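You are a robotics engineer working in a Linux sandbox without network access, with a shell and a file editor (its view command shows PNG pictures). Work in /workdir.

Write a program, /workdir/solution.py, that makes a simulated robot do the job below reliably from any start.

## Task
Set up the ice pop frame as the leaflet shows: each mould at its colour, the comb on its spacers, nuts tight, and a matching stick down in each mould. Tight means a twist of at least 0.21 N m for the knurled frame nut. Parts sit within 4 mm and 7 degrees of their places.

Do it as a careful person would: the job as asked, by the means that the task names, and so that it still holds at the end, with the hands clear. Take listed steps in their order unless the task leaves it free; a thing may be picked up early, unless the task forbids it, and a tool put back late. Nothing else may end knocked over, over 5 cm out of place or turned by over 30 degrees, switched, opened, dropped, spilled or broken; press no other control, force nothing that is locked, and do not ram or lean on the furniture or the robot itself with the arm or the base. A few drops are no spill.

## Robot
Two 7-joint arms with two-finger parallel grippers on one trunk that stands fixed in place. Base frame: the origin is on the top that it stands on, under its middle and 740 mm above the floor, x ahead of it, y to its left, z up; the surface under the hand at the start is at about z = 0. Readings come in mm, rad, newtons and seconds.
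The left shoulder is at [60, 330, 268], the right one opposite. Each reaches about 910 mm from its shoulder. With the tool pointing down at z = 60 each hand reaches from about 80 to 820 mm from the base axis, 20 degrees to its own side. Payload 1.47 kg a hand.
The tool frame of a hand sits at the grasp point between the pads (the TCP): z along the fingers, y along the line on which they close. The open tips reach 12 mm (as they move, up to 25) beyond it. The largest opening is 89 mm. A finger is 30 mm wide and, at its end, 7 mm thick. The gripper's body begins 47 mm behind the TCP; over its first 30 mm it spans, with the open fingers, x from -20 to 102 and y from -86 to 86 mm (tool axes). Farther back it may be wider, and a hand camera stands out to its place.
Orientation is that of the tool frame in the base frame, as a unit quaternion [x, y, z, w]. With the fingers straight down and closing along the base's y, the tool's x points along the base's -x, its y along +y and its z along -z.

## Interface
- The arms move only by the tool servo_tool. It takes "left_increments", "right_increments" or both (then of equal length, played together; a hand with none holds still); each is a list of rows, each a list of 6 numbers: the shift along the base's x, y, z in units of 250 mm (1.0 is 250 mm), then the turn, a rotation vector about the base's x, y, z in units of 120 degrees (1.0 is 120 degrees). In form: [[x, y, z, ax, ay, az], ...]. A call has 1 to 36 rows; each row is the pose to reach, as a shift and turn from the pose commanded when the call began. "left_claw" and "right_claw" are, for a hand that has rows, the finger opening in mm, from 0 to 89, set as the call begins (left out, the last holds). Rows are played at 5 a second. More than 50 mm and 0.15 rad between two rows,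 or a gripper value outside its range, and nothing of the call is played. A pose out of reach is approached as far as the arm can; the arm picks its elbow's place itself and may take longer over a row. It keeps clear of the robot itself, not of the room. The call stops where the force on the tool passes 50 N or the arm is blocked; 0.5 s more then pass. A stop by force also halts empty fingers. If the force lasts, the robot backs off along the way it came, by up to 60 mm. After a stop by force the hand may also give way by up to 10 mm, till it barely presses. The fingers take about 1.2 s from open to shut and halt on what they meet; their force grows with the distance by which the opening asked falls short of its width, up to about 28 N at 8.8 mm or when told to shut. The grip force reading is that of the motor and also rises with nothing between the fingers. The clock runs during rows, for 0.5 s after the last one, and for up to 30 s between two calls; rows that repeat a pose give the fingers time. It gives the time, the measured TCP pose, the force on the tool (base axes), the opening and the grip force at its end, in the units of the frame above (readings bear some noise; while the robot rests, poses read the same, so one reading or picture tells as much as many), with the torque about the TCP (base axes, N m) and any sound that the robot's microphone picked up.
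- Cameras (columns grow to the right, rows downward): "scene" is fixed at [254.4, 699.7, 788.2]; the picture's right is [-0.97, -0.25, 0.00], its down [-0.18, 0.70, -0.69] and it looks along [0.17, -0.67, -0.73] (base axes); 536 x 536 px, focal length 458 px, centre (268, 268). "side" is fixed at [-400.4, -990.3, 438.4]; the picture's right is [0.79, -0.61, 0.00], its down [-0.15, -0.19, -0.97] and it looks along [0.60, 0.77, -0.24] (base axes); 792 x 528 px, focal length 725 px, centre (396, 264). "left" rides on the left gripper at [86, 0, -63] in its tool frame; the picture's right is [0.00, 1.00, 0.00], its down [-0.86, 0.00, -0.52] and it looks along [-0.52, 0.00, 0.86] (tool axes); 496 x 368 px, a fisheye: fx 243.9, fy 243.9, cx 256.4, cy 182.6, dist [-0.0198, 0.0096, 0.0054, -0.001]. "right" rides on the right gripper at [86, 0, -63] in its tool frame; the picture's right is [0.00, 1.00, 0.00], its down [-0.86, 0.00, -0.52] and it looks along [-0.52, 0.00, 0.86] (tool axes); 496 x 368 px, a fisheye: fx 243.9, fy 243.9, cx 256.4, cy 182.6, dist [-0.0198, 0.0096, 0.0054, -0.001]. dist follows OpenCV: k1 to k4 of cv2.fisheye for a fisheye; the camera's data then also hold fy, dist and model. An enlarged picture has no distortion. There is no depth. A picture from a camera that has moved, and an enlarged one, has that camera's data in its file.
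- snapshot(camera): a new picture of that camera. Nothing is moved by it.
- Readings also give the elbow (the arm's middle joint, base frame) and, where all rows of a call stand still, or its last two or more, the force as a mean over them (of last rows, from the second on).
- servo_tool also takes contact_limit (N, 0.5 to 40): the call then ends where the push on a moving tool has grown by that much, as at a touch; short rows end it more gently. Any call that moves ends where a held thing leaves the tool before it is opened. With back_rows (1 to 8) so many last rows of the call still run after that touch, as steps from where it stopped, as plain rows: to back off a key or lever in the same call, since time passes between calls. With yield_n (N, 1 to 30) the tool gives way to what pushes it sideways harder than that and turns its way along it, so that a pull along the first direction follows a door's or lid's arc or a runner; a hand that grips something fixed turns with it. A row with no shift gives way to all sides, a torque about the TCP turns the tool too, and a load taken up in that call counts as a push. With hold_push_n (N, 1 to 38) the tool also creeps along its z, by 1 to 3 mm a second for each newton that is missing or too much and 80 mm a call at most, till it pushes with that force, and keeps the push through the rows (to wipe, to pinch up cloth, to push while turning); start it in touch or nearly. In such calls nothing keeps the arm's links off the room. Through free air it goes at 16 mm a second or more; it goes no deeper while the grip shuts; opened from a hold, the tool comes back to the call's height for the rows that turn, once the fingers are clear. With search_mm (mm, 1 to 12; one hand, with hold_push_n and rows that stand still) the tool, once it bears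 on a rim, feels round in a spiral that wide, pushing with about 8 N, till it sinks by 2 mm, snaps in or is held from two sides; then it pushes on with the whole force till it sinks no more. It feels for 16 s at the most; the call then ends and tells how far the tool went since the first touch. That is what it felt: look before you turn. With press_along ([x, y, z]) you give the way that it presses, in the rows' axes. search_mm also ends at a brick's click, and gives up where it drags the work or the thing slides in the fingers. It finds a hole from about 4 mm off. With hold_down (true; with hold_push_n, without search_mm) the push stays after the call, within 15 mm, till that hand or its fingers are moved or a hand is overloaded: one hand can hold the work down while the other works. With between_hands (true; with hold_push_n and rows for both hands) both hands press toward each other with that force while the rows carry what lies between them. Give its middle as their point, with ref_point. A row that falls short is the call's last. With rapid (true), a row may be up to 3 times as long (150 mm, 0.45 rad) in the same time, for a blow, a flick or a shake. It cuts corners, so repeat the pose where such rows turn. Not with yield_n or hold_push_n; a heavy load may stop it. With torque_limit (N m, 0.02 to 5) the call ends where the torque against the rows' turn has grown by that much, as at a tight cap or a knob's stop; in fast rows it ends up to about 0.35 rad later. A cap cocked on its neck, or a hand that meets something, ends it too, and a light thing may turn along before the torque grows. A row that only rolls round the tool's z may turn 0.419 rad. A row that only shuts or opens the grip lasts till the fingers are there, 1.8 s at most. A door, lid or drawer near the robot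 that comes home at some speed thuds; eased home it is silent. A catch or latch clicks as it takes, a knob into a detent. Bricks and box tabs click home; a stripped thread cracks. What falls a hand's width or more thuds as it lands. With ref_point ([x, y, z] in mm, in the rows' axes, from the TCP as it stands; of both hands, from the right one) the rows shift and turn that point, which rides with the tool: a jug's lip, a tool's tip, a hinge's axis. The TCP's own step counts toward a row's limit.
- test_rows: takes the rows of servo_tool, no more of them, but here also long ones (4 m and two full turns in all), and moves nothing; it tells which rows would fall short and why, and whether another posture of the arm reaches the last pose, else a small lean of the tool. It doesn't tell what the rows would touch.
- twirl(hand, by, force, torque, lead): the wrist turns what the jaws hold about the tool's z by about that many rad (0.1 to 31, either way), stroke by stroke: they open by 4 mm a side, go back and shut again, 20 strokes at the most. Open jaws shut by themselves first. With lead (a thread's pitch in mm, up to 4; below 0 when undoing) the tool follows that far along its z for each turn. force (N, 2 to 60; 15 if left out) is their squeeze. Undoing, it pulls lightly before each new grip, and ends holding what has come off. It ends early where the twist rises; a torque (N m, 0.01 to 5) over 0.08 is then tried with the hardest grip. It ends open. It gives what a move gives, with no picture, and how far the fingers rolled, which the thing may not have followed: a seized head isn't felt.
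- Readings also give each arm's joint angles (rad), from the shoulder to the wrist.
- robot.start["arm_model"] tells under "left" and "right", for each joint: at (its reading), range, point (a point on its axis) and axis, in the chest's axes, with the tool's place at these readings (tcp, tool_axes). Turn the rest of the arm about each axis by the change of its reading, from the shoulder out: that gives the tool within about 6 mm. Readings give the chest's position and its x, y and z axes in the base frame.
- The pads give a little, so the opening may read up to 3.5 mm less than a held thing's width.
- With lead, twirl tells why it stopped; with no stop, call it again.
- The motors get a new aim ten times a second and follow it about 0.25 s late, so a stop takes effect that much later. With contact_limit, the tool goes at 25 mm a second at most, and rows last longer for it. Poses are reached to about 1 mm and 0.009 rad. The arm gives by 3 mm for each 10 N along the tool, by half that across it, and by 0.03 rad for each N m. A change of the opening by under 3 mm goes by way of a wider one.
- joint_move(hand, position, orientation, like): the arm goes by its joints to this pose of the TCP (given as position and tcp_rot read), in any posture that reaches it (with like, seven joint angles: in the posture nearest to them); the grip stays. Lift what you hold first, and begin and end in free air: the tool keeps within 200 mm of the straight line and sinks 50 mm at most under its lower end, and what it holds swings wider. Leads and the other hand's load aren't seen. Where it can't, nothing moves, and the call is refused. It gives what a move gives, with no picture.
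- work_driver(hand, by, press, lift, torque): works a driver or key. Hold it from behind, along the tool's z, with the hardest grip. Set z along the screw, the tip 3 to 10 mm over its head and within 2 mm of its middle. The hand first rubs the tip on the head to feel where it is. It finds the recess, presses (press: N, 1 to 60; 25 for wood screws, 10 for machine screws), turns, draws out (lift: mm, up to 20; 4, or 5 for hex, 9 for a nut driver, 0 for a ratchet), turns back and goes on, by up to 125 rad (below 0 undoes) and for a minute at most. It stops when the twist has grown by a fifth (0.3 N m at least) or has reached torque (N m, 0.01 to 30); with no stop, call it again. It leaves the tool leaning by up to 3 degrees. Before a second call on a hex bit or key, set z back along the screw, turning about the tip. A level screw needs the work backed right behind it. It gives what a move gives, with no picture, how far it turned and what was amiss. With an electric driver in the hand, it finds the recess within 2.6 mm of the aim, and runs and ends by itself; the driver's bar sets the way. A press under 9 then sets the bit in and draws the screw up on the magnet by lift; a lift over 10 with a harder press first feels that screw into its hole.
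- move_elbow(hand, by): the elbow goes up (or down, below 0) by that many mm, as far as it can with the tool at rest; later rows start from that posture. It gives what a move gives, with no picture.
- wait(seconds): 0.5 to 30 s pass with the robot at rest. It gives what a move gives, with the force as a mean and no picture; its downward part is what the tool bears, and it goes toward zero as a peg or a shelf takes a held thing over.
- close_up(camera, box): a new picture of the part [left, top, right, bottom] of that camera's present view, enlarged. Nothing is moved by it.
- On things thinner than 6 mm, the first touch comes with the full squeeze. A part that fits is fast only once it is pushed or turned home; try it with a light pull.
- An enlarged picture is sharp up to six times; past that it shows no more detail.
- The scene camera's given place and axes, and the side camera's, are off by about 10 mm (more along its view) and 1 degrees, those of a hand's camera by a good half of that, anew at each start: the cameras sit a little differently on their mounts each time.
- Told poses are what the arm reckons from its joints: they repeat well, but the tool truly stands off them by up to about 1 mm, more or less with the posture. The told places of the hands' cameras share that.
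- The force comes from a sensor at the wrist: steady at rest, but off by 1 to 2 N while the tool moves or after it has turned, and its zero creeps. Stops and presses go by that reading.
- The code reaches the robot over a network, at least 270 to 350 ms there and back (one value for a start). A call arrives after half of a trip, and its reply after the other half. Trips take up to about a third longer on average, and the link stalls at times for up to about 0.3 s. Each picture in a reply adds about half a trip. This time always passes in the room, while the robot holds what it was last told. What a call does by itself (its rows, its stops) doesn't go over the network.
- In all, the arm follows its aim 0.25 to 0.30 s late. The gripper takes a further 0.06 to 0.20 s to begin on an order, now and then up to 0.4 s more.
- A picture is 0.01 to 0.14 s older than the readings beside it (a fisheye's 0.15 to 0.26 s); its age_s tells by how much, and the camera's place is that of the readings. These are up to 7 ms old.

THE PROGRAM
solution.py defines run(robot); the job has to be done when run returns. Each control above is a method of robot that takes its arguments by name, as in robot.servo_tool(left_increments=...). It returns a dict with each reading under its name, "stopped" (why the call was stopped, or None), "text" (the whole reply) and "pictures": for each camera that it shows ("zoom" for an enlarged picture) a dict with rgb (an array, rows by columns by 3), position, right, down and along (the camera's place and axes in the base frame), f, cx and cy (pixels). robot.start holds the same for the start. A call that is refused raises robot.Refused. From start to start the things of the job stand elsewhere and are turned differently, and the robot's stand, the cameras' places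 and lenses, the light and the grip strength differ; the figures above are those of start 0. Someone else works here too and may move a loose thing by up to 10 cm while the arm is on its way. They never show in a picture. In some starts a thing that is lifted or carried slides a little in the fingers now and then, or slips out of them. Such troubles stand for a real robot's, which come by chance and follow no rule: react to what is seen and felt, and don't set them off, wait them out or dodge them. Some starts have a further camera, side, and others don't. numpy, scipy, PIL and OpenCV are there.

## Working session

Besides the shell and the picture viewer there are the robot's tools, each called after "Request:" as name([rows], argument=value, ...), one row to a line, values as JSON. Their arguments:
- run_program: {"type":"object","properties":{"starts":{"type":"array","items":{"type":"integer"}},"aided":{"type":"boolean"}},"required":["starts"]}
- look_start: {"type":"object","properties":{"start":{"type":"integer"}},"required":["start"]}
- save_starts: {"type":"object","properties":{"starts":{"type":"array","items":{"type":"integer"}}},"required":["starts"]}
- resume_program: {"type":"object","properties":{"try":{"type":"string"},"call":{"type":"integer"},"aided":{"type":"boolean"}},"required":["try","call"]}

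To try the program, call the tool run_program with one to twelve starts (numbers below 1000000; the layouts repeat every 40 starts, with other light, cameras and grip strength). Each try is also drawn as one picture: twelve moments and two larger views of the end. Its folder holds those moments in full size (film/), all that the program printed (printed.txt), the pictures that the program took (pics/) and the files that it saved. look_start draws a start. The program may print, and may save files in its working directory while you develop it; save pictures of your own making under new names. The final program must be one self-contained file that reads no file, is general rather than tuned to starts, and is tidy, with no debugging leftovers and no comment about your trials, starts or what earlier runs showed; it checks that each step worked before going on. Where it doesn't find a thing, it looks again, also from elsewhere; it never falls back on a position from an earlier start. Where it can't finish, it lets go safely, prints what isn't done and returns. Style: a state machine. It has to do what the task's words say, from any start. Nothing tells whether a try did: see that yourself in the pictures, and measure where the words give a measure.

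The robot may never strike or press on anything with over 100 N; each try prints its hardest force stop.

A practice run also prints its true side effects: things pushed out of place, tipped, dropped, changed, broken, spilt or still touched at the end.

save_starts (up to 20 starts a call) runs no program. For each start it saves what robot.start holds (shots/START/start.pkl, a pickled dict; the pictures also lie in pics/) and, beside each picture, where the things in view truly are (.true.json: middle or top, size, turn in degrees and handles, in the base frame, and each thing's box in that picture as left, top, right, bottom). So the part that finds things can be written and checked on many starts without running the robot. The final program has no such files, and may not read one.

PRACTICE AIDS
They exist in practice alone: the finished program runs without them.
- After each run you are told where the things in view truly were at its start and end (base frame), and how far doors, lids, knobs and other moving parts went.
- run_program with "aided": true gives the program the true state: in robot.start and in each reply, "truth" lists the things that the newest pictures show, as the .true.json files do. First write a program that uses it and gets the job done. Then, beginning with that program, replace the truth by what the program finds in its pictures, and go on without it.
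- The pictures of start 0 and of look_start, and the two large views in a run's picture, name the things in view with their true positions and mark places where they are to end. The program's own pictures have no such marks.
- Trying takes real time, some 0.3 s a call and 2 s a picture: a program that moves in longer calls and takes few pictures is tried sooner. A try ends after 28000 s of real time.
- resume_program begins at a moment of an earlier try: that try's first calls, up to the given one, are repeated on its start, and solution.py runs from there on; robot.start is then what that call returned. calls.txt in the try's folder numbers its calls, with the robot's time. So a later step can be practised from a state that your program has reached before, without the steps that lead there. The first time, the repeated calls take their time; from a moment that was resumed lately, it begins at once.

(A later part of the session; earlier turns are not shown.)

```bash
cd /workdir && wc -l src/* && cat src/j_job.py
```

```text
   177 src/a_geometry.py
   160 src/b_models.py
   314 src/c_vision.py
   252 src/d_search.py
    68 src/e_arm.py
   345 src/f_motion.py
    73 src/g_cell.py
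   242 src/h_lookout.py
   261 src/i_grasp.py
   301 src/j_job.py
  2193 total


# ---------------------------------------------------------------- the job

SEATINGS = {MOULDS: (10.0, PLATE_TOP), SPACERS: (PLATE_TOP, STUD_TOP), COMBS: (102.0, STUD_TOP),
            NUTS: (121.5, STUD_TOP), STICKS: (38.0, 114.0)}
LOOSE = {MOULDS: 8, SPACERS: 5, COMBS: 4, NUTS: 3.5, STICKS: 3}
THREAD_PITCH, THREAD_RUN = 1.25, 7.5
TWIST = 0.36
PATIENCE = 14


class Seat:
    """A place in the frame for one part. The part's foot enters it at the mouth and ends at the height."""

    def __init__(self, cell, kind, colour, x):
        self.cell, self.kind, self.colour, self.x = cell, kind, colour, x
        self.height, self.mouth = SEATINGS[kind]
        self.tight = False

    def __str__(self):
        return f"{self.colour} {self.kind.name} at {self.x:+.0f} mm"

    @property
    def part(self):
        return next((part for part in self.cell.riders if part.seat is self), None)

    @property
    def done(self):
        return self.part is not None and (self.tight or self.kind is not NUTS)

    @property
    def pose(self):
        base = self.cell.frame.pose
        for part in self.cell.riders:
            if part.kind is COMBS and self.kind is STICKS:
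                base = part.pose @ shift(-Z * part.seat.height)
        return base @ shift([self.x, 0, self.height])

    def poses(self, step=15):
        step = step if self.kind.is_round else 360 if self.kind is COMBS else 180
        return [self.pose @ turn(Z * yaw * DEG) for yaw in range(0, 360, step)]

    def nearest(self, pose):
        return max(self.poses(1), key=lambda seated: seated[:3, 0] @ pose[:3, 0])

    def holds(self, part):
        """Whether this part sits here. A nut does so anywhere on its thread."""
        if (part.kind, part.colour) != (self.kind, self.colour):
            return False
        off = part.bulk - apply(self.pose, part.kind.middle)
        if self.kind is NUTS:
            off[2] -= np.clip(off[2], -THREAD_RUN, 2)
        return norm(off) < 3.5 and norm(turn_between(part.pose, self.nearest(part.pose))) < 6 * DEG

    def take(self, part):
        drop = np.clip(self.pose[2, 3] - part.pose[2, 3], 0, THREAD_RUN * (self.kind is NUTS))
        self.tight &= drop > THREAD_RUN - 3
        part.pose = shift(-Z * (THREAD_RUN if self.tight else drop)) @ self.nearest(part.pose)
        part.seat, part.at_rest = self, True


def seats_for(cell, labels):
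    """All seats, in the leaflet's order."""
    seats = []
    for kind, colour, count in PARTS:
        places = [x for x, label in zip(SLOTS, labels) if label == colour] or (STUDS if count == 2 else [0.0])
        seats += [Seat(cell, kind, colour, x) for x in places]
    return seats


def next_transfer(cell, parts, seats, shunned):
    """The best move toward filling these seats: straight in, by way of the table, or first of a part in the way."""
    on_frame = [part for part in parts if Space([cell.frame]).gap(part.balls(), floor=False) < 25 < part.bulk[2] - 50]
    pairs = min((list(zip(parts, order)) for order in itertools.permutations(seats)),
                key=lambda pairs: sum(norm(part.middle - seat.pose[:3, 3]) ** 2 - 1e7 * (part.seat is seat)
                                      for part, seat in pairs))
    pairs = [(part, seat) for part, seat in pairs if part in on_frame] or pairs
    planners = [(GripPlanner(cell, part, shunned), seat) for part, seat in pairs]
    plans = [planner.plan_into(seat) for planner, seat in planners]
    if not any(plans):
        plans = [planner.plan_aside(seat.pose[:3, 3]) for planner, seat in planners if not planner.part.seat]
    if any(plans):
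        return cheapest(plans)
    for planner, _ in planners:
        for blocker in planner.blockers():
            if plan := GripPlanner(cell, blocker, shunned).plan_aside(blocker.middle):
                return plan
    for part, _ in pairs:
        cell.things.remove(part)
    raise Trouble(f"the {parts[0]} can't be gripped as it seems to lie")


class Job:
    """The state machine. Each state is a method that does one step, checks it, and returns the next state."""

    def __init__(self, robot):
        self.cell = Cell(robot)
        self.lookout = Lookout(self.cell)
        self.shunned = []
        self.transfer = None
        self.most_done = self.tries = 0

    def run(self):
        state = self.survey
        while state:
            try:
                state = state()
            except Trouble as trouble:
                print(f"Trouble in '{state.__name__}': {trouble}")
                self.tries += 1
                state = self.recover if self.tries < PATIENCE else self.give_up

    def survey(self):
        self.cell.seats = seats_for(self.cell, self.lookout.survey())
        return self.choose

    def choose(self):
        """Plans the next transfer for the first step of the leaflet that isn't done."""
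        cell = self.cell
        self.transfer = None
        for seat, part in itertools.product(cell.seats, cell.parts()):
            if not seat.part and not part.seat and seat.holds(part):
                seat.take(part)
        seats = [seat for seat in cell.seats if not seat.done]
        done = len(cell.seats) - len(seats)
        self.tries, self.most_done = (0, done) if done > self.most_done else (self.tries + 1, self.most_done)
        if self.tries >= PATIENCE:
            return self.give_up
        if not seats:
            return self.inspect
        kind, colour = seats[0].kind, seats[0].colour
        seats = [seat for seat in seats if seat.kind is kind and seat.colour == colour]
        parts = [part for part in cell.parts(kind, colour) if not part.seat or part.seat in seats]
        if not parts:
            raise Trouble(f"no {colour} {kind.name} is in sight")
        for part in parts:
            if not part.at_rest and not part.studied:
                self.lookout.study(part)
                return self.choose
        self.transfer = next_transfer(cell, parts, seats, self.shunned)
        return self.approach

    def approach(self):
        """Takes the open hand over the part, and looks whether it is still there."""
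        plan, cell = self.transfer, self.cell
        arm, part, grip, pick = plan.arm, plan.part, plan.grip, plan.pick
        try:
            arm.travel(grip.backed_off(pick), grip.opening, between(grip.backed_off(pick), pick))
        except NoWay:
            self.shunned.append((arm, pick))
            return self.choose
        view = arm.picture_of(part)
        if part.refit([view], cell.things, span=10) < SEEN or self.lookout.doubts([view], part):
            raise Trouble(f"the {part} isn't where it was")
        self.lookout.check_around(view, part.bulk)
        moved = norm((plan.pick - pick)[:3, 3]) > 5 or norm(turn_between(pick, plan.pick)) > 0.12
        if moved or GripPlanner(cell, part, []).tightness(arm, grip, plan.pick) == np.inf:
            return self.choose
        return self.grip

    def grip(self):
        plan = self.transfer
        arm, part, grip = plan.arm, plan.part, plan.grip
        arm.play([plan.pick @ shift(-Z * back) for back in (grip.standoff - 8, 7, 3, 0)], contact_limit=5)
        if norm((arm.pose - plan.pick)[:3, 3]) > 3:
            raise Trouble(f"the fingers met something on the way to the {part}")
        if isinstance(grip, Hook):
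            return self.drag
        if part.seat:
            return self.tighten
        arm.grip_to(0)
        if not -4 < arm.opening - grip.width < 3:
            raise Trouble(f"the {part} isn't between the fingers")
        arm.load, arm.load_in_tool = part, inverse(grip.in_part)
        return self.carry

    def carry(self):
        plan, arm = self.transfer, self.transfer.arm
        arm.lift_clear()
        above = shift(Z * (plan.depth + (18 if plan.seat else 30))) @ plan.place
        arm.travel(above, onward=between(above, plan.place))
        return self.aim

    def drag(self):
        plan, arm = self.transfer, self.transfer.arm
        if arm.play(between(arm.aim, plan.goal @ plan.grip.in_part), contact_limit=12):
            raise Trouble(f"the {plan.part} caught on something")
        return self.release

    def aim(self):
        """Finds, from one place, how the part sits in the fingers and where its seat is."""
        plan, arm = self.transfer, self.transfer.arm
        wide = arm.picture_of(plan.part)
        close = arm.picture(plan.part.middle, min(2.6 * plan.part.shape.radius + 25, 130))
        seen = self.lookout.fit_load(arm, [close, wide], roll=0.3 + abs(plan.grip.roll) / 3)
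        if plan.seat:
            if not seen:
                raise Trouble(f"the {plan.part} isn't seen in the fingers")
            if not self.lookout.fit_frame([wide]):
                raise Trouble("the frame isn't where it was")
            plan.goal = plan.seat.nearest(plan.goal)
        return self.lower

    def lower(self):
        """Lowers the part onto its goal, slowly where it enters the seat and where it comes to rest."""
        plan, arm, depth = self.transfer, self.transfer.arm, self.transfer.depth
        heights = np.r_[np.arange(depth + 4, depth - 6, -2.0), np.arange(depth - 9, 3, -5.0), 1.5]
        heights = [height for height in heights if 1 < height < plan.short + 1] + [-0.5]
        poses = [shift(Z * height) @ plan.place for height in heights]
        arm.play(between(arm.aim, poses[0]) + poses[1:], contact_limit=7)
        return self.feel if plan.seat and plan.short > LOOSE[plan.part.kind] else self.release

    def feel(self):
        """Where the part has stopped short of its seat, presses it lightly, and then feels round for the way in."""
        plan, arm, short = self.transfer, self.transfer.arm, self.transfer.short
        for search in ({}, {"search_mm": 4}):
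            arm.play([arm.aim] * 7, hold_push_n=8, press_along=[0, 0, -1], **search)
            arm.aim = arm.pose
            if plan.short < max(short - 3, LOOSE[plan.part.kind]):
                plan.goal = shift(-Z * plan.short) @ plan.part.pose
                return self.lower
        raise Trouble(f"the {plan.part} doesn't go into its seat")

    def tighten(self):
        """Runs a nut down its thread by some turns. It is tight once the wrist has felt the full twist."""
        plan, arm = self.transfer, self.transfer.arm
        reply = self.cell.call("twirl", hand=arm.hand, by=11 * STROKE, lead=THREAD_PITCH, torque=TWIST)
        arm.aim = arm.pose
        plan.seat.tight = "rose to the torque" in (reply["stopped"] or "")
        run_down = reply["fingers rolled"] * THREAD_PITCH / (2 * np.pi)
        plan.goal = shift(-Z * min(run_down, THREAD_RUN + (plan.goal - plan.seat.pose)[2, 3])) @ plan.goal
        return self.release

    def release(self):
        plan, arm = self.transfer, self.transfer.arm
        arm.load = None
        arm.grip_to(plan.grip.opening)
        if stopped := arm.play(between(arm.aim, plan.grip.backed_off(arm.aim), 20)):
            raise Trouble(stopped)
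        return self.check

    def check(self):
        """Looks whether the part stays where it was put."""
        plan, part, things = self.transfer, self.transfer.part, self.cell.things
        part.pose, part.at_rest = plan.goal, plan.seat is None
        view = plan.arm.picture_of(part)
        if plan.seat:
            self.lookout.fit_frame([view])
        if part.refit([view], things, span=4) < SEEN or (plan.seat and not plan.seat.holds(part)):
            raise Trouble(f"the {part} isn't where it was put")
        if plan.seat:
            plan.seat.take(part)
            fit([view], [part.freedom()], things, (3, 2))
        return self.choose

    def recover(self):
        """Sets down what is still held, or else frees the hand and looks anew where the trouble was."""
        plan, cell = self.transfer, self.cell
        if not cell.seats:
            return self.survey
        if not plan:
            self.lookout.rescan(cell.frame.middle)
            return self.choose
        arm, part = plan.arm, plan.part
        self.shunned.append((arm, plan.place if arm.load else plan.pick))
        cell.call("wait", seconds=1.5)
        if arm.load and arm.is_gripping and not part.seat:
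            plan.seat, plan.goal = None, GripPlanner(cell, part, self.shunned).place_aside(arm, plan.grip)
            return self.carry
        arm.load = part.seat = self.transfer = None
        cell.things.remove(part)
        arm.back_out()
        self.lookout.rescan(part.bulk)
        return self.choose

    def inspect(self):
        """Looks over the finished frame from both sides, which also leaves the hands clear of it."""
        cell, views = self.cell, []
        for _ in range(3):
            self.lookout.look(apply(cell.frame.pose, [[x, 0, 110] for x in SLOTS]), 290, views, pitches=(0, -20))
        self.lookout.follow_frame(views)
        amiss = [part for part in cell.riders if self.lookout.doubts(views, part)]
        for part in amiss:
            cell.things.remove(part)
        if amiss:
            raise Trouble(f"the {amiss[0]} isn't in its seat")
        print("The frame is set up.")

    def give_up(self):
        for arm in self.cell.arms:
            with contextlib.suppress(Trouble):
                if arm.load:
                    arm.play(between(arm.aim, shift(Z * (25 - arm.aim[2, 3])) @ arm.aim), contact_limit=4)
                arm.load = None
                arm.back_out()
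        print("Not done:", ", ".join(str(seat) for seat in self.cell.seats if not seat.done) or "the whole job")


def run(robot):
    Job(robot).run()
```

```bash
cd /workdir && cat src/e_arm.py src/f_motion.py src/g_cell.py
```

```text
# ---------------------------------------------------------------- the arms' kinematics

class Linkage:
    """One arm's joints: where they put the tool and the links, and which angles reach a pose."""

    def __init__(self, model, chest):
        self.told = np.array(model["at"])
        self.low, self.high = np.array(model["range"]).T
        self.points = apply(chest, model["point"])
        self.axes = unit(np.array(model["axis"]) @ chest[:3, :3].T)
        self.tool = shift(apply(chest, model["tcp"]))
        self.tool[:3, :3] = Rotation.from_matrix(chest[:3, :3] @ np.array(model["tool_axes"]).T).as_matrix()
        self.cross = np.array([np.cross(np.eye(3), axis) for axis in self.axes])
        self.shoulder = self.points[0]
        self.sense = np.sign(self.axes[0, 2])

    def forward(self, joints):
        """The tool's pose, and a point on and the direction of each joint's axis."""
        change = (joints - self.told)[:, None, None]
        steps = np.tile(np.eye(4), (7, 1, 1))
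        steps[:, :3, :3] += np.sin(change) * self.cross + (1 - np.cos(change)) * self.cross @ self.cross
        steps[:, :3, 3] = self.points - np.einsum("kij,kj->ki", steps[:, :3, :3], self.points)
        links = np.array(list(itertools.accumulate(steps, np.matmul)))
        points = np.einsum("kij,kj->ki", links[:, :3, :3], self.points) + links[:, :3, 3]
        return links[-1] @ self.tool, points, np.einsum("kij,kj->ki", links[:, :3, :3], self.axes)

    def follow(self, joints, pose, swivel=1.0):
        """The angles that reach this pose by the least change, or None. Without swivel the elbow keeps its side."""
        share = np.array([1, 1, swivel, 1, 1, 1, 1])
        for _ in range(25):
            tool, points, axes = self.forward(joints)
            error = np.r_[(pose[:3, 3] - tool[:3, 3]) / 300, cv2.Rodrigues(pose[:3, :3] @ tool[:3, :3].T)[0][:, 0]]
            if np.abs(error).max() < 1e-3:
                inside = np.all((joints > self.low + 0.04) & (joints < self.high - 0.04))
                return joints if inside and norm(points[4] - points[1]) < 643 else None
            rates = np.r_[np.cross(axes, tool[:3, 3] - points).T / 300, axes.T] * share
            step = share * (rates.T @ np.linalg.solve(rates @ rates.T + 5e-4 * np.eye(6), error))
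            joints = joints + step * min(1, 0.5 / np.abs(step).max())
        return None

    def posture(self, pose):
        """The angles for this pose with the elbow straight up, or None."""
        out = apply(pose, [0, 0, -247]) - self.shoulder
        if not 140 < norm(out) < 725:
            return None
        far = norm(out[:2])
        shoulder, elbow = np.interp(far, [190, 400, 720], [-1.1, 0, 1.1]), np.interp(far, [190, 400, 720], [3, 2.4, 0.8])
        joints = np.array([self.sense * heading(out), shoulder, 0, elbow, 0, np.pi - shoulder - elbow, 0])
        rest = self.forward(joints)[0][:3, :3].T @ pose[:3, :3]
        joints[6] = self.sense * np.arctan2(rest[1, 0] - rest[0, 1], rest[0, 0] + rest[1, 1])
        joints = self.follow(joints, pose, swivel=0.0)
        return joints if joints is not None and np.all(np.abs(joints[4:]) < [2.2, 2.45, 2.85]) else None

    def balls(self, joints):
        """Balls that cover the moving links, from the upper arm to the wrist."""
        _, p, a = self.forward(joints)
        _, side, up, elbow, out, wrist, _ = a * self.sense
        return np.array([[*centre, radius] for centre, radius in [
            (p[1] + 70 * side, 55), (p[1] + 70 * up + 70 * side, 52), (p[1] + 135 * up + 45 * side, 58),
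            (p[1] + 190 * up, 52), (p[2] - 50 * up - 45 * elbow, 58), (p[3], 52), (p[3] - 72 * elbow, 55),
            (p[4] - 290 * out - 60 * elbow, 55), (p[4] - 235 * out - 25 * elbow, 55), (p[4] - 180 * out, 48),
            (p[4] - 125 * out - 35 * wrist, 48), (p[4] - 65 * out - 65 * wrist, 42), (p[4] - 60 * wrist, 45),
            (p[4], 48)]])

    def column(self):
        return np.array([[*self.shoulder[:2], z, 50] for z in range(0, 280, 30)])


# ---------------------------------------------------------------- moving

CAMERA = shift([86, 0, -63]) @ turn(Y * -31.1 * DEG) @ turn(Z * np.pi / 2)
STAND_BALLS = np.array([[-10, 0, 25, 58], [-10, 0, 70, 52], [-85, 0, 85, 40]]
                       + [[-22 - 0.135 * z, 0, z, 27] for z in range(120, 1000, 30)])
JOINT_LEVERS = np.array([450, 500, 300, 400, 200, 270, 100])
OPEN = 89.0


class Trouble(Exception):
    """A step did not go as planned."""


class NoWay(Trouble):
    """An arm can't get to a pose."""


@functools.cache
def pointing_down(yaw, pitch=0.0):
    """The tool's axes with its x, the camera's side, toward yaw. Pitch lifts that side."""
    return turn(Z * yaw) @ turn(X * np.pi) @ turn(Y * pitch)


def blend(start, goal, share):
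    return shift(share * (goal - start)[:3, 3]) @ about(start[:3, 3], share * turn_between(start, goal)) @ start


def between(start, goal, step=45.0):
    """Poses along the straight way from start to goal, at most a row apart."""
    count = int(max(norm((goal - start)[:3, 3]) / step, norm(turn_between(start, goal)) / 0.13)) + 1
    return [blend(start, goal, k / count) for k in range(1, count + 1)]


def ball_gaps(balls, others):
    return (distance.cdist(balls[:, :3], others[:, :3]) - others[:, 3]).min(1, initial=np.inf) - balls[:, 3]


class Space:
    """The boxes of some bodies, and some balls, that are to be kept clear of."""

    def __init__(self, bodies, balls=NO_BALLS):
        boxes = [(inverse(body.pose @ pose), half, corner) for body in bodies for pose, half, corner in body.shape.boxes]
        boxes.append((shift(Z * 500), np.array([5000, 5000, 500]), 0))
        self.backs, self.halves, self.corners = map(np.array, zip(*boxes))
        self.balls = balls

    def box_gaps(self, points, which):
        backs, corners = self.backs[which], self.corners[which][:, None]
        out = np.abs(points @ backs[:, :3, :3].transpose(0, 2, 1) + backs[:, None, :3, 3]) - self.halves[which][:, None]
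        x, y, z = out[..., 0] + corners, out[..., 1] + corners, out[..., 2]
        side = np.hypot(np.maximum(x, 0), np.maximum(y, 0)) + np.minimum(np.maximum(x, y), 0) - corners
        return np.hypot(np.maximum(side, 0), np.maximum(z, 0)) + np.minimum(np.maximum(side, z), 0)

    def gap(self, balls, enough=30.0, floor=True):
        """How far these balls are from the nearest thing, up to what is enough."""
        middle = balls[:, :3].mean(0, keepdims=True)
        spread = np.max(norm(balls[:, :3] - middle) + balls[:, 3])
        near = self.box_gaps(middle, slice(None))[:, 0] < spread + enough
        near[-1] &= floor
        to_boxes = (self.box_gaps(balls[:, :3], near) - balls[:, 3]).min(initial=enough)
        return min(to_boxes, ball_gaps(balls, self.balls).min())


class Arm:
    """One arm with its hand and camera."""

    def __init__(self, cell, hand):
        self.cell, self.hand = cell, hand
        chest = shift(cell.readings["chest position"])
        chest[:3, :3] = np.transpose(cell.readings["chest axes"])
        self.linkage = Linkage(cell.readings["arm_model"][hand], chest)
        self.lens = cell.readings["pictures"][hand]
        self.mount = Mount()
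        self.load = self.load_in_tool = None
        self.aim = self.pose

    def reading(self, name):
        return np.array(self.cell.readings[f"{self.hand}_{name}"], float)

    @property
    def pose(self):
        pose = shift(self.reading("position"))
        pose[:3, :3] = Rotation.from_quat(self.reading("tcp_rot")).as_matrix()
        return pose

    @property
    def joints(self):
        return self.reading("joint angles")

    @property
    def opening(self):
        return float(np.clip(self.reading("gripper_width"), 0, OPEN))

    @property
    def other(self):
        return next(arm for arm in self.cell.arms if arm is not self)

    @property
    def is_gripping(self):
        return self.opening > 1.5 and self.reading("gripper_force") > 8

    def carried_balls(self):
        """Balls for the hand and its load, in the tool frame."""
        load = [move_balls(self.load_in_tool, shape_balls(self.load.shape))] if self.load else []
        return np.vstack([hand_balls(self.opening)] + load)

    def balls(self, joints):
        return np.vstack([self.linkage.balls(joints), move_balls(self.linkage.forward(joints)[0], self.carried_balls())])

    def gap(self, space, joints, carried):
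        """How far the arm, with these balls at its tool, is from the room and from its own upper links."""
        links, carried = self.linkage.balls(joints), move_balls(self.linkage.forward(joints)[0], carried)
        folded = min(ball_gaps(carried, links[:9]).min() - 15, 200 * (2.62 - joints[5]))
        return min(space.gap(carried), space.gap(links[3:], 40) - 10, folded)

    def swing(self, pose):
        """The bearing of the wrist from the shoulder, and the heading of the camera's side, for a pose."""
        bearing = heading(pose[:3, 3] - 250 * pose[:3, 2] - self.linkage.shoulder)
        return np.array([bearing, bearing + wrap(heading(pose[:3, 1]) + np.pi / 2 - bearing)])

    def effort(self, goal, start=None):
        """About how many seconds a move to this pose takes; more where the arm would reach backward."""
        start = self.pose if start is None else start
        swing = self.swing(goal)
        seconds = max(*np.abs(swing - self.swing(start)) * [2.2, 1.5], norm(goal[:3, 3] - start[:3, 3]) / 200)
        return seconds + 6 * max(0, abs(swing[0]) - 1.4)

    def picture(self, point=None, width=None, slope=1.0):
        """A view that is so many mm wide about a point, or else a wide one whose borders lie at that slope."""
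        size, f = np.array(self.lens["rgb"].shape[1::-1]), self.lens["f"]
        centre = np.array([self.lens["cx"], 0.0])
        if point is not None:
            local = apply(inverse(self.pose @ CAMERA @ self.mount.pose), point)
            centre += [0, self.lens["cy"]] + f * np.arctan2(norm(local[:2]), local[2]) * unit(local[:2])
            slope = min(slope, width / 2 / norm(local))
        half = min(f * np.arctan(np.sqrt(2) * slope) / np.sqrt(2), size[1] / 2)
        centre = np.clip(centre, half, size - half)
        reply = self.cell.call("close_up", camera=self.hand, box=[int(v) for v in (*(centre - half), *(centre + half))])
        hand = [Body(shape, self.pose @ pose) for shape in (FINGER, KNUCKLE) for pose in finger_poses(self.opening)]
        balls = np.vstack([self.linkage.balls(self.joints), self.other.balls(self.other.joints), STAND_BALLS[9:]])
        return View(reply["pictures"]["zoom"], self.mount, hand + [Body(PALM, self.pose)] + self.cell.trunk, balls)

    def picture_of(self, part):
        return self.picture(part.bulk, 600 if part.kind is COMBS else 170, slope=1.4)

    def rows(self, poses):
        start = self.aim
        rows = [[*(pose[:3, 3] - start[:3, 3]) / 250, *turn_between(start, pose) / (120 * DEG)] for pose in poses]
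        return {f"{self.hand}_increments": np.array(rows).tolist()}

    def one_call(self, poses):
        """As many of these poses as one call can take."""
        start = self.pose
        return list(itertools.takewhile(lambda pose: norm(turn_between(start, pose)) < 3.0, poses[:34]))

    def play(self, poses, claw=None, **options):
        """Takes the tool through these poses. Returns why it was stopped, or None."""
        if claw is not None:
            options[f"{self.hand}_claw"] = float(claw)
        stopped = self.cell.call("servo_tool", **self.rows(poses), **options)["stopped"]
        off = norm(self.pose[:3, 3] - poses[-1][:3, 3]) > 2.5 or norm(turn_between(self.pose, poses[-1])) > 0.02
        self.aim = blend(poses[-1], self.pose, 1.0 if stopped or off else 0.2)
        if self.load and ("left the tool" in (stopped or "") or not self.is_gripping):
            raise Trouble(f"the {self.load} slipped out of the fingers")
        return stopped

    def grip_to(self, opening):
        self.play([self.aim], opening)

    def can_reach(self, poses):
        return "fall short" not in self.cell.call("test_rows", **self.rows(poses))["text"]

    def confirm(self, poses):
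        if not self.can_reach(poses):
            raise NoWay(f"the {self.hand} hand would fall short")

    def move(self, poses, claw=None):
        """Plays poses through free air, and makes sure that the last one was reached."""
        stopped = self.play(poses, claw)
        if stopped or norm(self.pose[:3, 3] - poses[-1][:3, 3]) > 8 or norm(turn_between(self.pose, poses[-1])) > 0.06:
            raise Trouble(stopped or f"the {self.hand} hand fell short")

    def lift_clear(self):
        """Lifts the load clear of what is round it: straight up, or else the way that the hand came."""
        space, balls = self.cell.space(self.load), self.load.balls()
        height = next((height for height in range(10, 130, 5) if space.gap(balls + [0, 0, height, 0]) > 12), 130)
        ways = [between(self.aim, shift(way * height) @ self.aim, 20) for way in (Z, -self.aim[:3, 2])]
        self.move(ways[0] if self.can_reach(ways[0]) else ways[1])

    def back_out(self):
        """Lets go, and draws the hand back from whatever is near it."""
        if self.is_gripping or self.opening < 1.5:
            self.grip_to(min(self.opening + 8, OPEN))
        if self.pose[2, 3] < 220:
            self.play(between(self.aim, self.aim @ shift(-Z * 50)), contact_limit=10)

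    def raised(self, joints, z):
        """The angles with the tool at height z, drawn in or let out as far as the arm's reach needs."""
        pose = self.linkage.forward(joints)[0]
        out = unit((pose[:3, 3] - self.linkage.shoulder) * [1, 1, 0])
        for stretch in (0, -50, 50, -130):
            angles = self.linkage.follow(joints, shift(Z * (z - pose[2, 3]) + out * stretch) @ pose, swivel=0.0)
            if angles is not None:
                return angles
        return joints

    def stations(self, knots):
        """Joint angles along straight lines between these knots, half a row apart, with a rest at each knot."""
        path = []
        for start, end in zip(knots, knots[1:]):
            poses = [self.linkage.forward(joints)[0] for joints in np.linspace(start, end, 9)]
            rows = np.cumsum([0] + [max(norm(b[:3, 3] - a[:3, 3]) / 42, norm(turn_between(a, b)) / 0.128, 1e-6)
                                    for a, b in zip(poses, poses[1:])])
            if rows[-1] > 0.03:
                shares = np.interp(np.linspace(0, rows[-1], 2 * int(rows[-1]) + 3), rows, np.linspace(0, 1, 9))
                path += [start + share * (end - start) for share in shares[1:]] + [end, end]
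        return path[:-2] or [knots[-1]] * 2

    def route(self, end, space):
        """The best way to these joint angles, straight or up, over and down, or None."""
        start, carried = self.joints, self.carried_balls()
        least = min(4, *[self.gap(space, joints, carried) for joints in (start, end)]) - 0.7
        top = max(self.linkage.forward(joints)[0][2, 3] for joints in (start, end))
        best, best_cost = None, np.inf
        for rise in (None, 0, 35, 80, 140, 220):
            knots = [start, end] if rise is None else [start, *[self.raised(q, top + rise) for q in (start, end)], end]
            path = self.stations(knots)
            cost = len(path)
            for joints in path:
                gap = self.gap(space, joints, carried) if cost < best_cost else -np.inf
                cost += np.square(max(0, 26 - gap) / 7) if gap > least else np.inf
            if cost < best_cost:
                best, best_cost = path, cost
        return best

    def detour(self, end, space):
        """A way to these joint angles round whatever is in between, grown at random from both ends, or None."""
        ends, carried, dice = np.array([self.joints, end]), self.carried_balls(), np.random.default_rng(0)
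        least = np.array([self.gap(space, joints, carried) - 1 for joints in ends])

        def is_free(joints):
            out = (self.linkage.forward(joints)[1][4] - self.linkage.shoulder) @ turn(Z * self.linkage.sense * joints[0])[:3, 0]
            needed = min(14, *(least + 25 * np.abs(joints - ends).max(1)))
            return out > 75 and self.gap(space, joints, carried) > needed

        def is_open(a, b):
            return all(map(is_free, np.linspace(b, a, 2 + int(np.abs((a - b) * JOINT_LEVERS).sum() / 25))[:-1]))

        trees = [[[joints]] for joints in ends]
        for _ in range(500):
            target = dice.uniform([ends[:, 0].min() - 0.6, -1.1, 0, 0.8, 0, -0.5, -2.8],
                                  [ends[:, 0].max() + 0.6, 0.8, 0, 2.8, 0, 0.5, 2.8])
            target[5] += np.pi - target[1] - target[3]
            reached = []
            for tree in sorted(trees, key=len):
                chain = min(tree, key=lambda chain: norm((chain[-1] - target) * JOINT_LEVERS))
                if not reached:
                    target = chain[-1] + (target - chain[-1]) * min(1, 120 / norm((target - chain[-1]) * JOINT_LEVERS))
                if not is_open(chain[-1], target):
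                    break
                tree.append(chain + [target])
                reached.append(tree)
            if len(reached) == 2:
                rest, knots = trees[0][-1][1:] + trees[1][-1][-2::-1], [ends[0]]
                while rest:
                    skip = next((k for k in range(len(rest) - 1, 0, -1) if is_open(knots[-1], rest[k])), 0)
                    knots, rest = knots + [rest[skip]], rest[skip + 1:]
                return self.stations(knots)
        return None

    def drive(self, path, goal, claw=None, onward=()):
        """Follows a route. Where the elbow would stray too far from it, the arm first takes the planned posture."""
        rows = [(joints, self.linkage.forward(joints)[0]) for joints in path[1:-1:2]] + [(path[-1], goal)]
        space = self.cell.space(self.load, balls=self.other.balls(self.other.joints))
        while rows:
            usable = max(1, self.rows_in_posture(space, rows))
            poses = self.one_call([pose for _, pose in rows[:usable]])
            if len(poses) > 3:
                self.confirm(poses)
            self.move(poses, claw)
            planned, rows = rows[len(poses) - 1][0], rows[len(poses):]
            ahead = rows[:6] or [(self.linkage.follow(planned, pose, swivel=0.0), pose) for pose in onward]
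            if self.rows_in_posture(space, ahead) < len(ahead):
                self.take_posture(planned, poses[-1])
        if onward:
            self.confirm(onward)

    def take_posture(self, joints, pose):
        self.cell.call("joint_move", hand=self.hand, position=pose[:3, 3].tolist(), like=joints.tolist(),
                       orientation=Rotation.from_matrix(pose[:3, :3]).as_quat().tolist())
        self.aim = self.pose

    def rows_in_posture(self, space, rows):
        """How many of these rows the arm can take with its links close enough to the planned ones."""
        joints = self.joints
        for count, (planned, pose) in enumerate(rows):
            joints = self.linkage.follow(joints, pose)
            if joints is None or planned is None:
                return count
            links = self.linkage.balls(joints)[3:]
            off = norm(links - self.linkage.balls(planned)[3:]).max()
            if off > 230 or (off > 30 and space.gap(links) < 22):
                return count
        return len(rows)

    def travel(self, goal, claw=None, onward=()):
        """Goes to a pose in free air, from which the onward poses can be reached. The other arm makes way."""
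        end, space = self.linkage.posture(goal), self.cell.space(self.load)
        path = None if end is None else self.route(end, space) or self.detour(end, space)
        if not path:
            raise NoWay(f"no free way for the {self.hand} arm")
        postures = path[::-2] + [self.linkage.follow(end, pose) for pose in [*onward, shift(Z * 40) @ goal]]
        self.other.make_way(np.vstack([self.balls(joints) for joints in postures if joints is not None]))
        self.drive(path, goal, claw, onward)

    def gap_to(self, joints, swept):
        """How far the arm is from the balls that the other one sweeps. Its shoulder can't leave, and needs less room."""
        gaps = ball_gaps(self.balls(joints), swept)
        return min(gaps[3:].min(), 1.5 * gaps[:3].min())

    def make_way(self, swept):
        """Parks the arm clear of these balls, and well away from the work, unless it is clear already."""
        if self.gap_to(self.joints, swept) > 45:
            return
        space = self.cell.space(self.load, balls=self.other.balls(self.other.joints))
        roll = np.clip(self.joints[6], -2.5, 2.5)
        postures = [np.array([bearing, shoulder, 0, elbow, 0, np.pi - shoulder - elbow, roll])
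                    for bearing in np.arange(-160, 161, 20) * DEG
                    for shoulder, elbow in ((-0.5, 2.35), (0.0, 1.9), (0.3, 1.2), (-0.7, 1.9))]
        work = swept[:, :3].mean(0)
        postures.sort(key=lambda joints: np.abs(joints - self.joints).max()
                      - min(norm(self.linkage.forward(joints)[0][:3, 3] - work), 750) / 280)
        parkings = [(joints, self.gap_to(joints, swept)) for joints in postures
                    if self.gap(space, joints, self.carried_balls()) > 15]
        parkings.sort(key=lambda pair: -min(pair[1], 100) // 10)
        for way, count in ((self.route, 12), (self.detour, 2)):
            for joints, gap in parkings[:count]:
                if gap > 25 and (path := way(joints, space)):
                    self.drive(path, self.linkage.forward(joints)[0])
                    if self.gap_to(self.joints, swept) < min(gap - 5, 60):
                        self.take_posture(joints, self.aim)
                    return
        raise NoWay(f"the {self.hand} arm can't make way")


# ---------------------------------------------------------------- the robot and what it knows of the room

class Cell:
    """The robot, and the things that it has found."""

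    def __init__(self, robot):
        self.robot = robot
        self.readings = dict(robot.start)
        self.arms = [Arm(self, hand) for hand in HANDS]
        self.trunk = [Body(STAND, np.eye(4))] + [Body(COLUMN, flat(*arm.linkage.shoulder[:2], 0)) for arm in self.arms]
        self.trunk_balls = np.vstack([STAND_BALLS] + [arm.linkage.column() for arm in self.arms])
        self.table = self.frame = None
        self.things, self.seats = [], []

    def call(self, name, **arguments):
        try:
            reply = getattr(self.robot, name)(**arguments)
        except self.robot.Refused as refusal:
            raise Trouble(f"{name} was refused: {refusal}") from None
        self.readings.update(reply)
        for arm in self.arms:
            if arm.load:
                arm.load.pose = arm.pose @ arm.load_in_tool
        return reply

    def space(self, *left_out, balls=NO_BALLS):
        bodies = [body for body in self.things + self.trunk + [self.table] if body and body not in left_out]
        return Space(bodies, np.vstack([self.trunk_balls, balls]) + [0, 0, 0, 12])

    def parts(self, kind=None, colour=None):
        return [thing for thing in self.things
                if isinstance(thing, Part) and kind in (None, thing.kind) and colour in (None, thing.colour)]

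    @property
    def riders(self):
        """The parts that sit in the frame."""
        return [part for part in self.parts() if part.seat]

    def table_points(self):
        steps = [np.linspace(-side / 2 + 50, side / 2 - 50, int(side / 70)) for side in TABLE_SIZE]
        points = apply(self.table.pose, [[x, y, 15] for x, y in itertools.product(*steps)])
        return points[distance.cdist(points, [arm.linkage.shoulder for arm in self.arms]).min(1) < 850]

    def go_to_see(self, points, far, earlier=(), arms=None, pitches=(28,)):
        """Takes a camera to where it adds most to the earlier views of these points. Returns its arm."""
        points, options = np.array(points, float), []
        sights = [(unit(view.eye - points), view.holds(view.project(points)), view.shows(points, self.things), view)
                  for view in earlier]
        aims = points[::max(1, len(points) // 25)]
        for arm, aim, yaw, pitch in itertools.product(arms or self.arms, aims, np.arange(0, 360, 30) * DEG, pitches):
            camera = pointing_down(yaw, pitch * DEG) @ CAMERA
            camera[:3, 3] = aim - far * camera[:3, 2]
            local = apply(inverse(camera), points)
            worth = 1.0 * np.all(np.abs(local[:, :2] / local[:, 2:] + [0, 0.3]) < [0.9, 0.55], axis=1)
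            for ray, in_field, shown, view in sights:
                alike = np.exp(12 * (np.sum(unit(camera[:3, 3] - points) * ray, axis=1) - 1))
                worth *= (1 - 0.45 * shown) * (1 - 0.7 * alike * in_field)
                if view.mount is arm.mount:
                    worth *= 1 - 0.2 * max(0, view.told[:3, 0] @ camera[:3, 0]) ** 2
            tool = camera @ inverse(CAMERA)
            effort = arm.effort(tool)
            crowded = ball_gaps(move_balls(tool, PALM_BALLS), arm.other.linkage.balls(arm.other.joints)).min() < 120
            options.append((worth.sum() / (7 + effort + 3 * crowded), arm, tool))
        space = self.space(*[arm.load for arm in self.arms])
        for _, arm, tool in sorted(options, key=lambda option: -option[0]):
            joints = arm.linkage.posture(tool)
            if joints is not None and arm.gap(space, joints, arm.carried_balls()) > 25:
                with contextlib.suppress(NoWay):
                    arm.travel(tool)
                    return arm
        raise NoWay("no camera can get a view of it")
```

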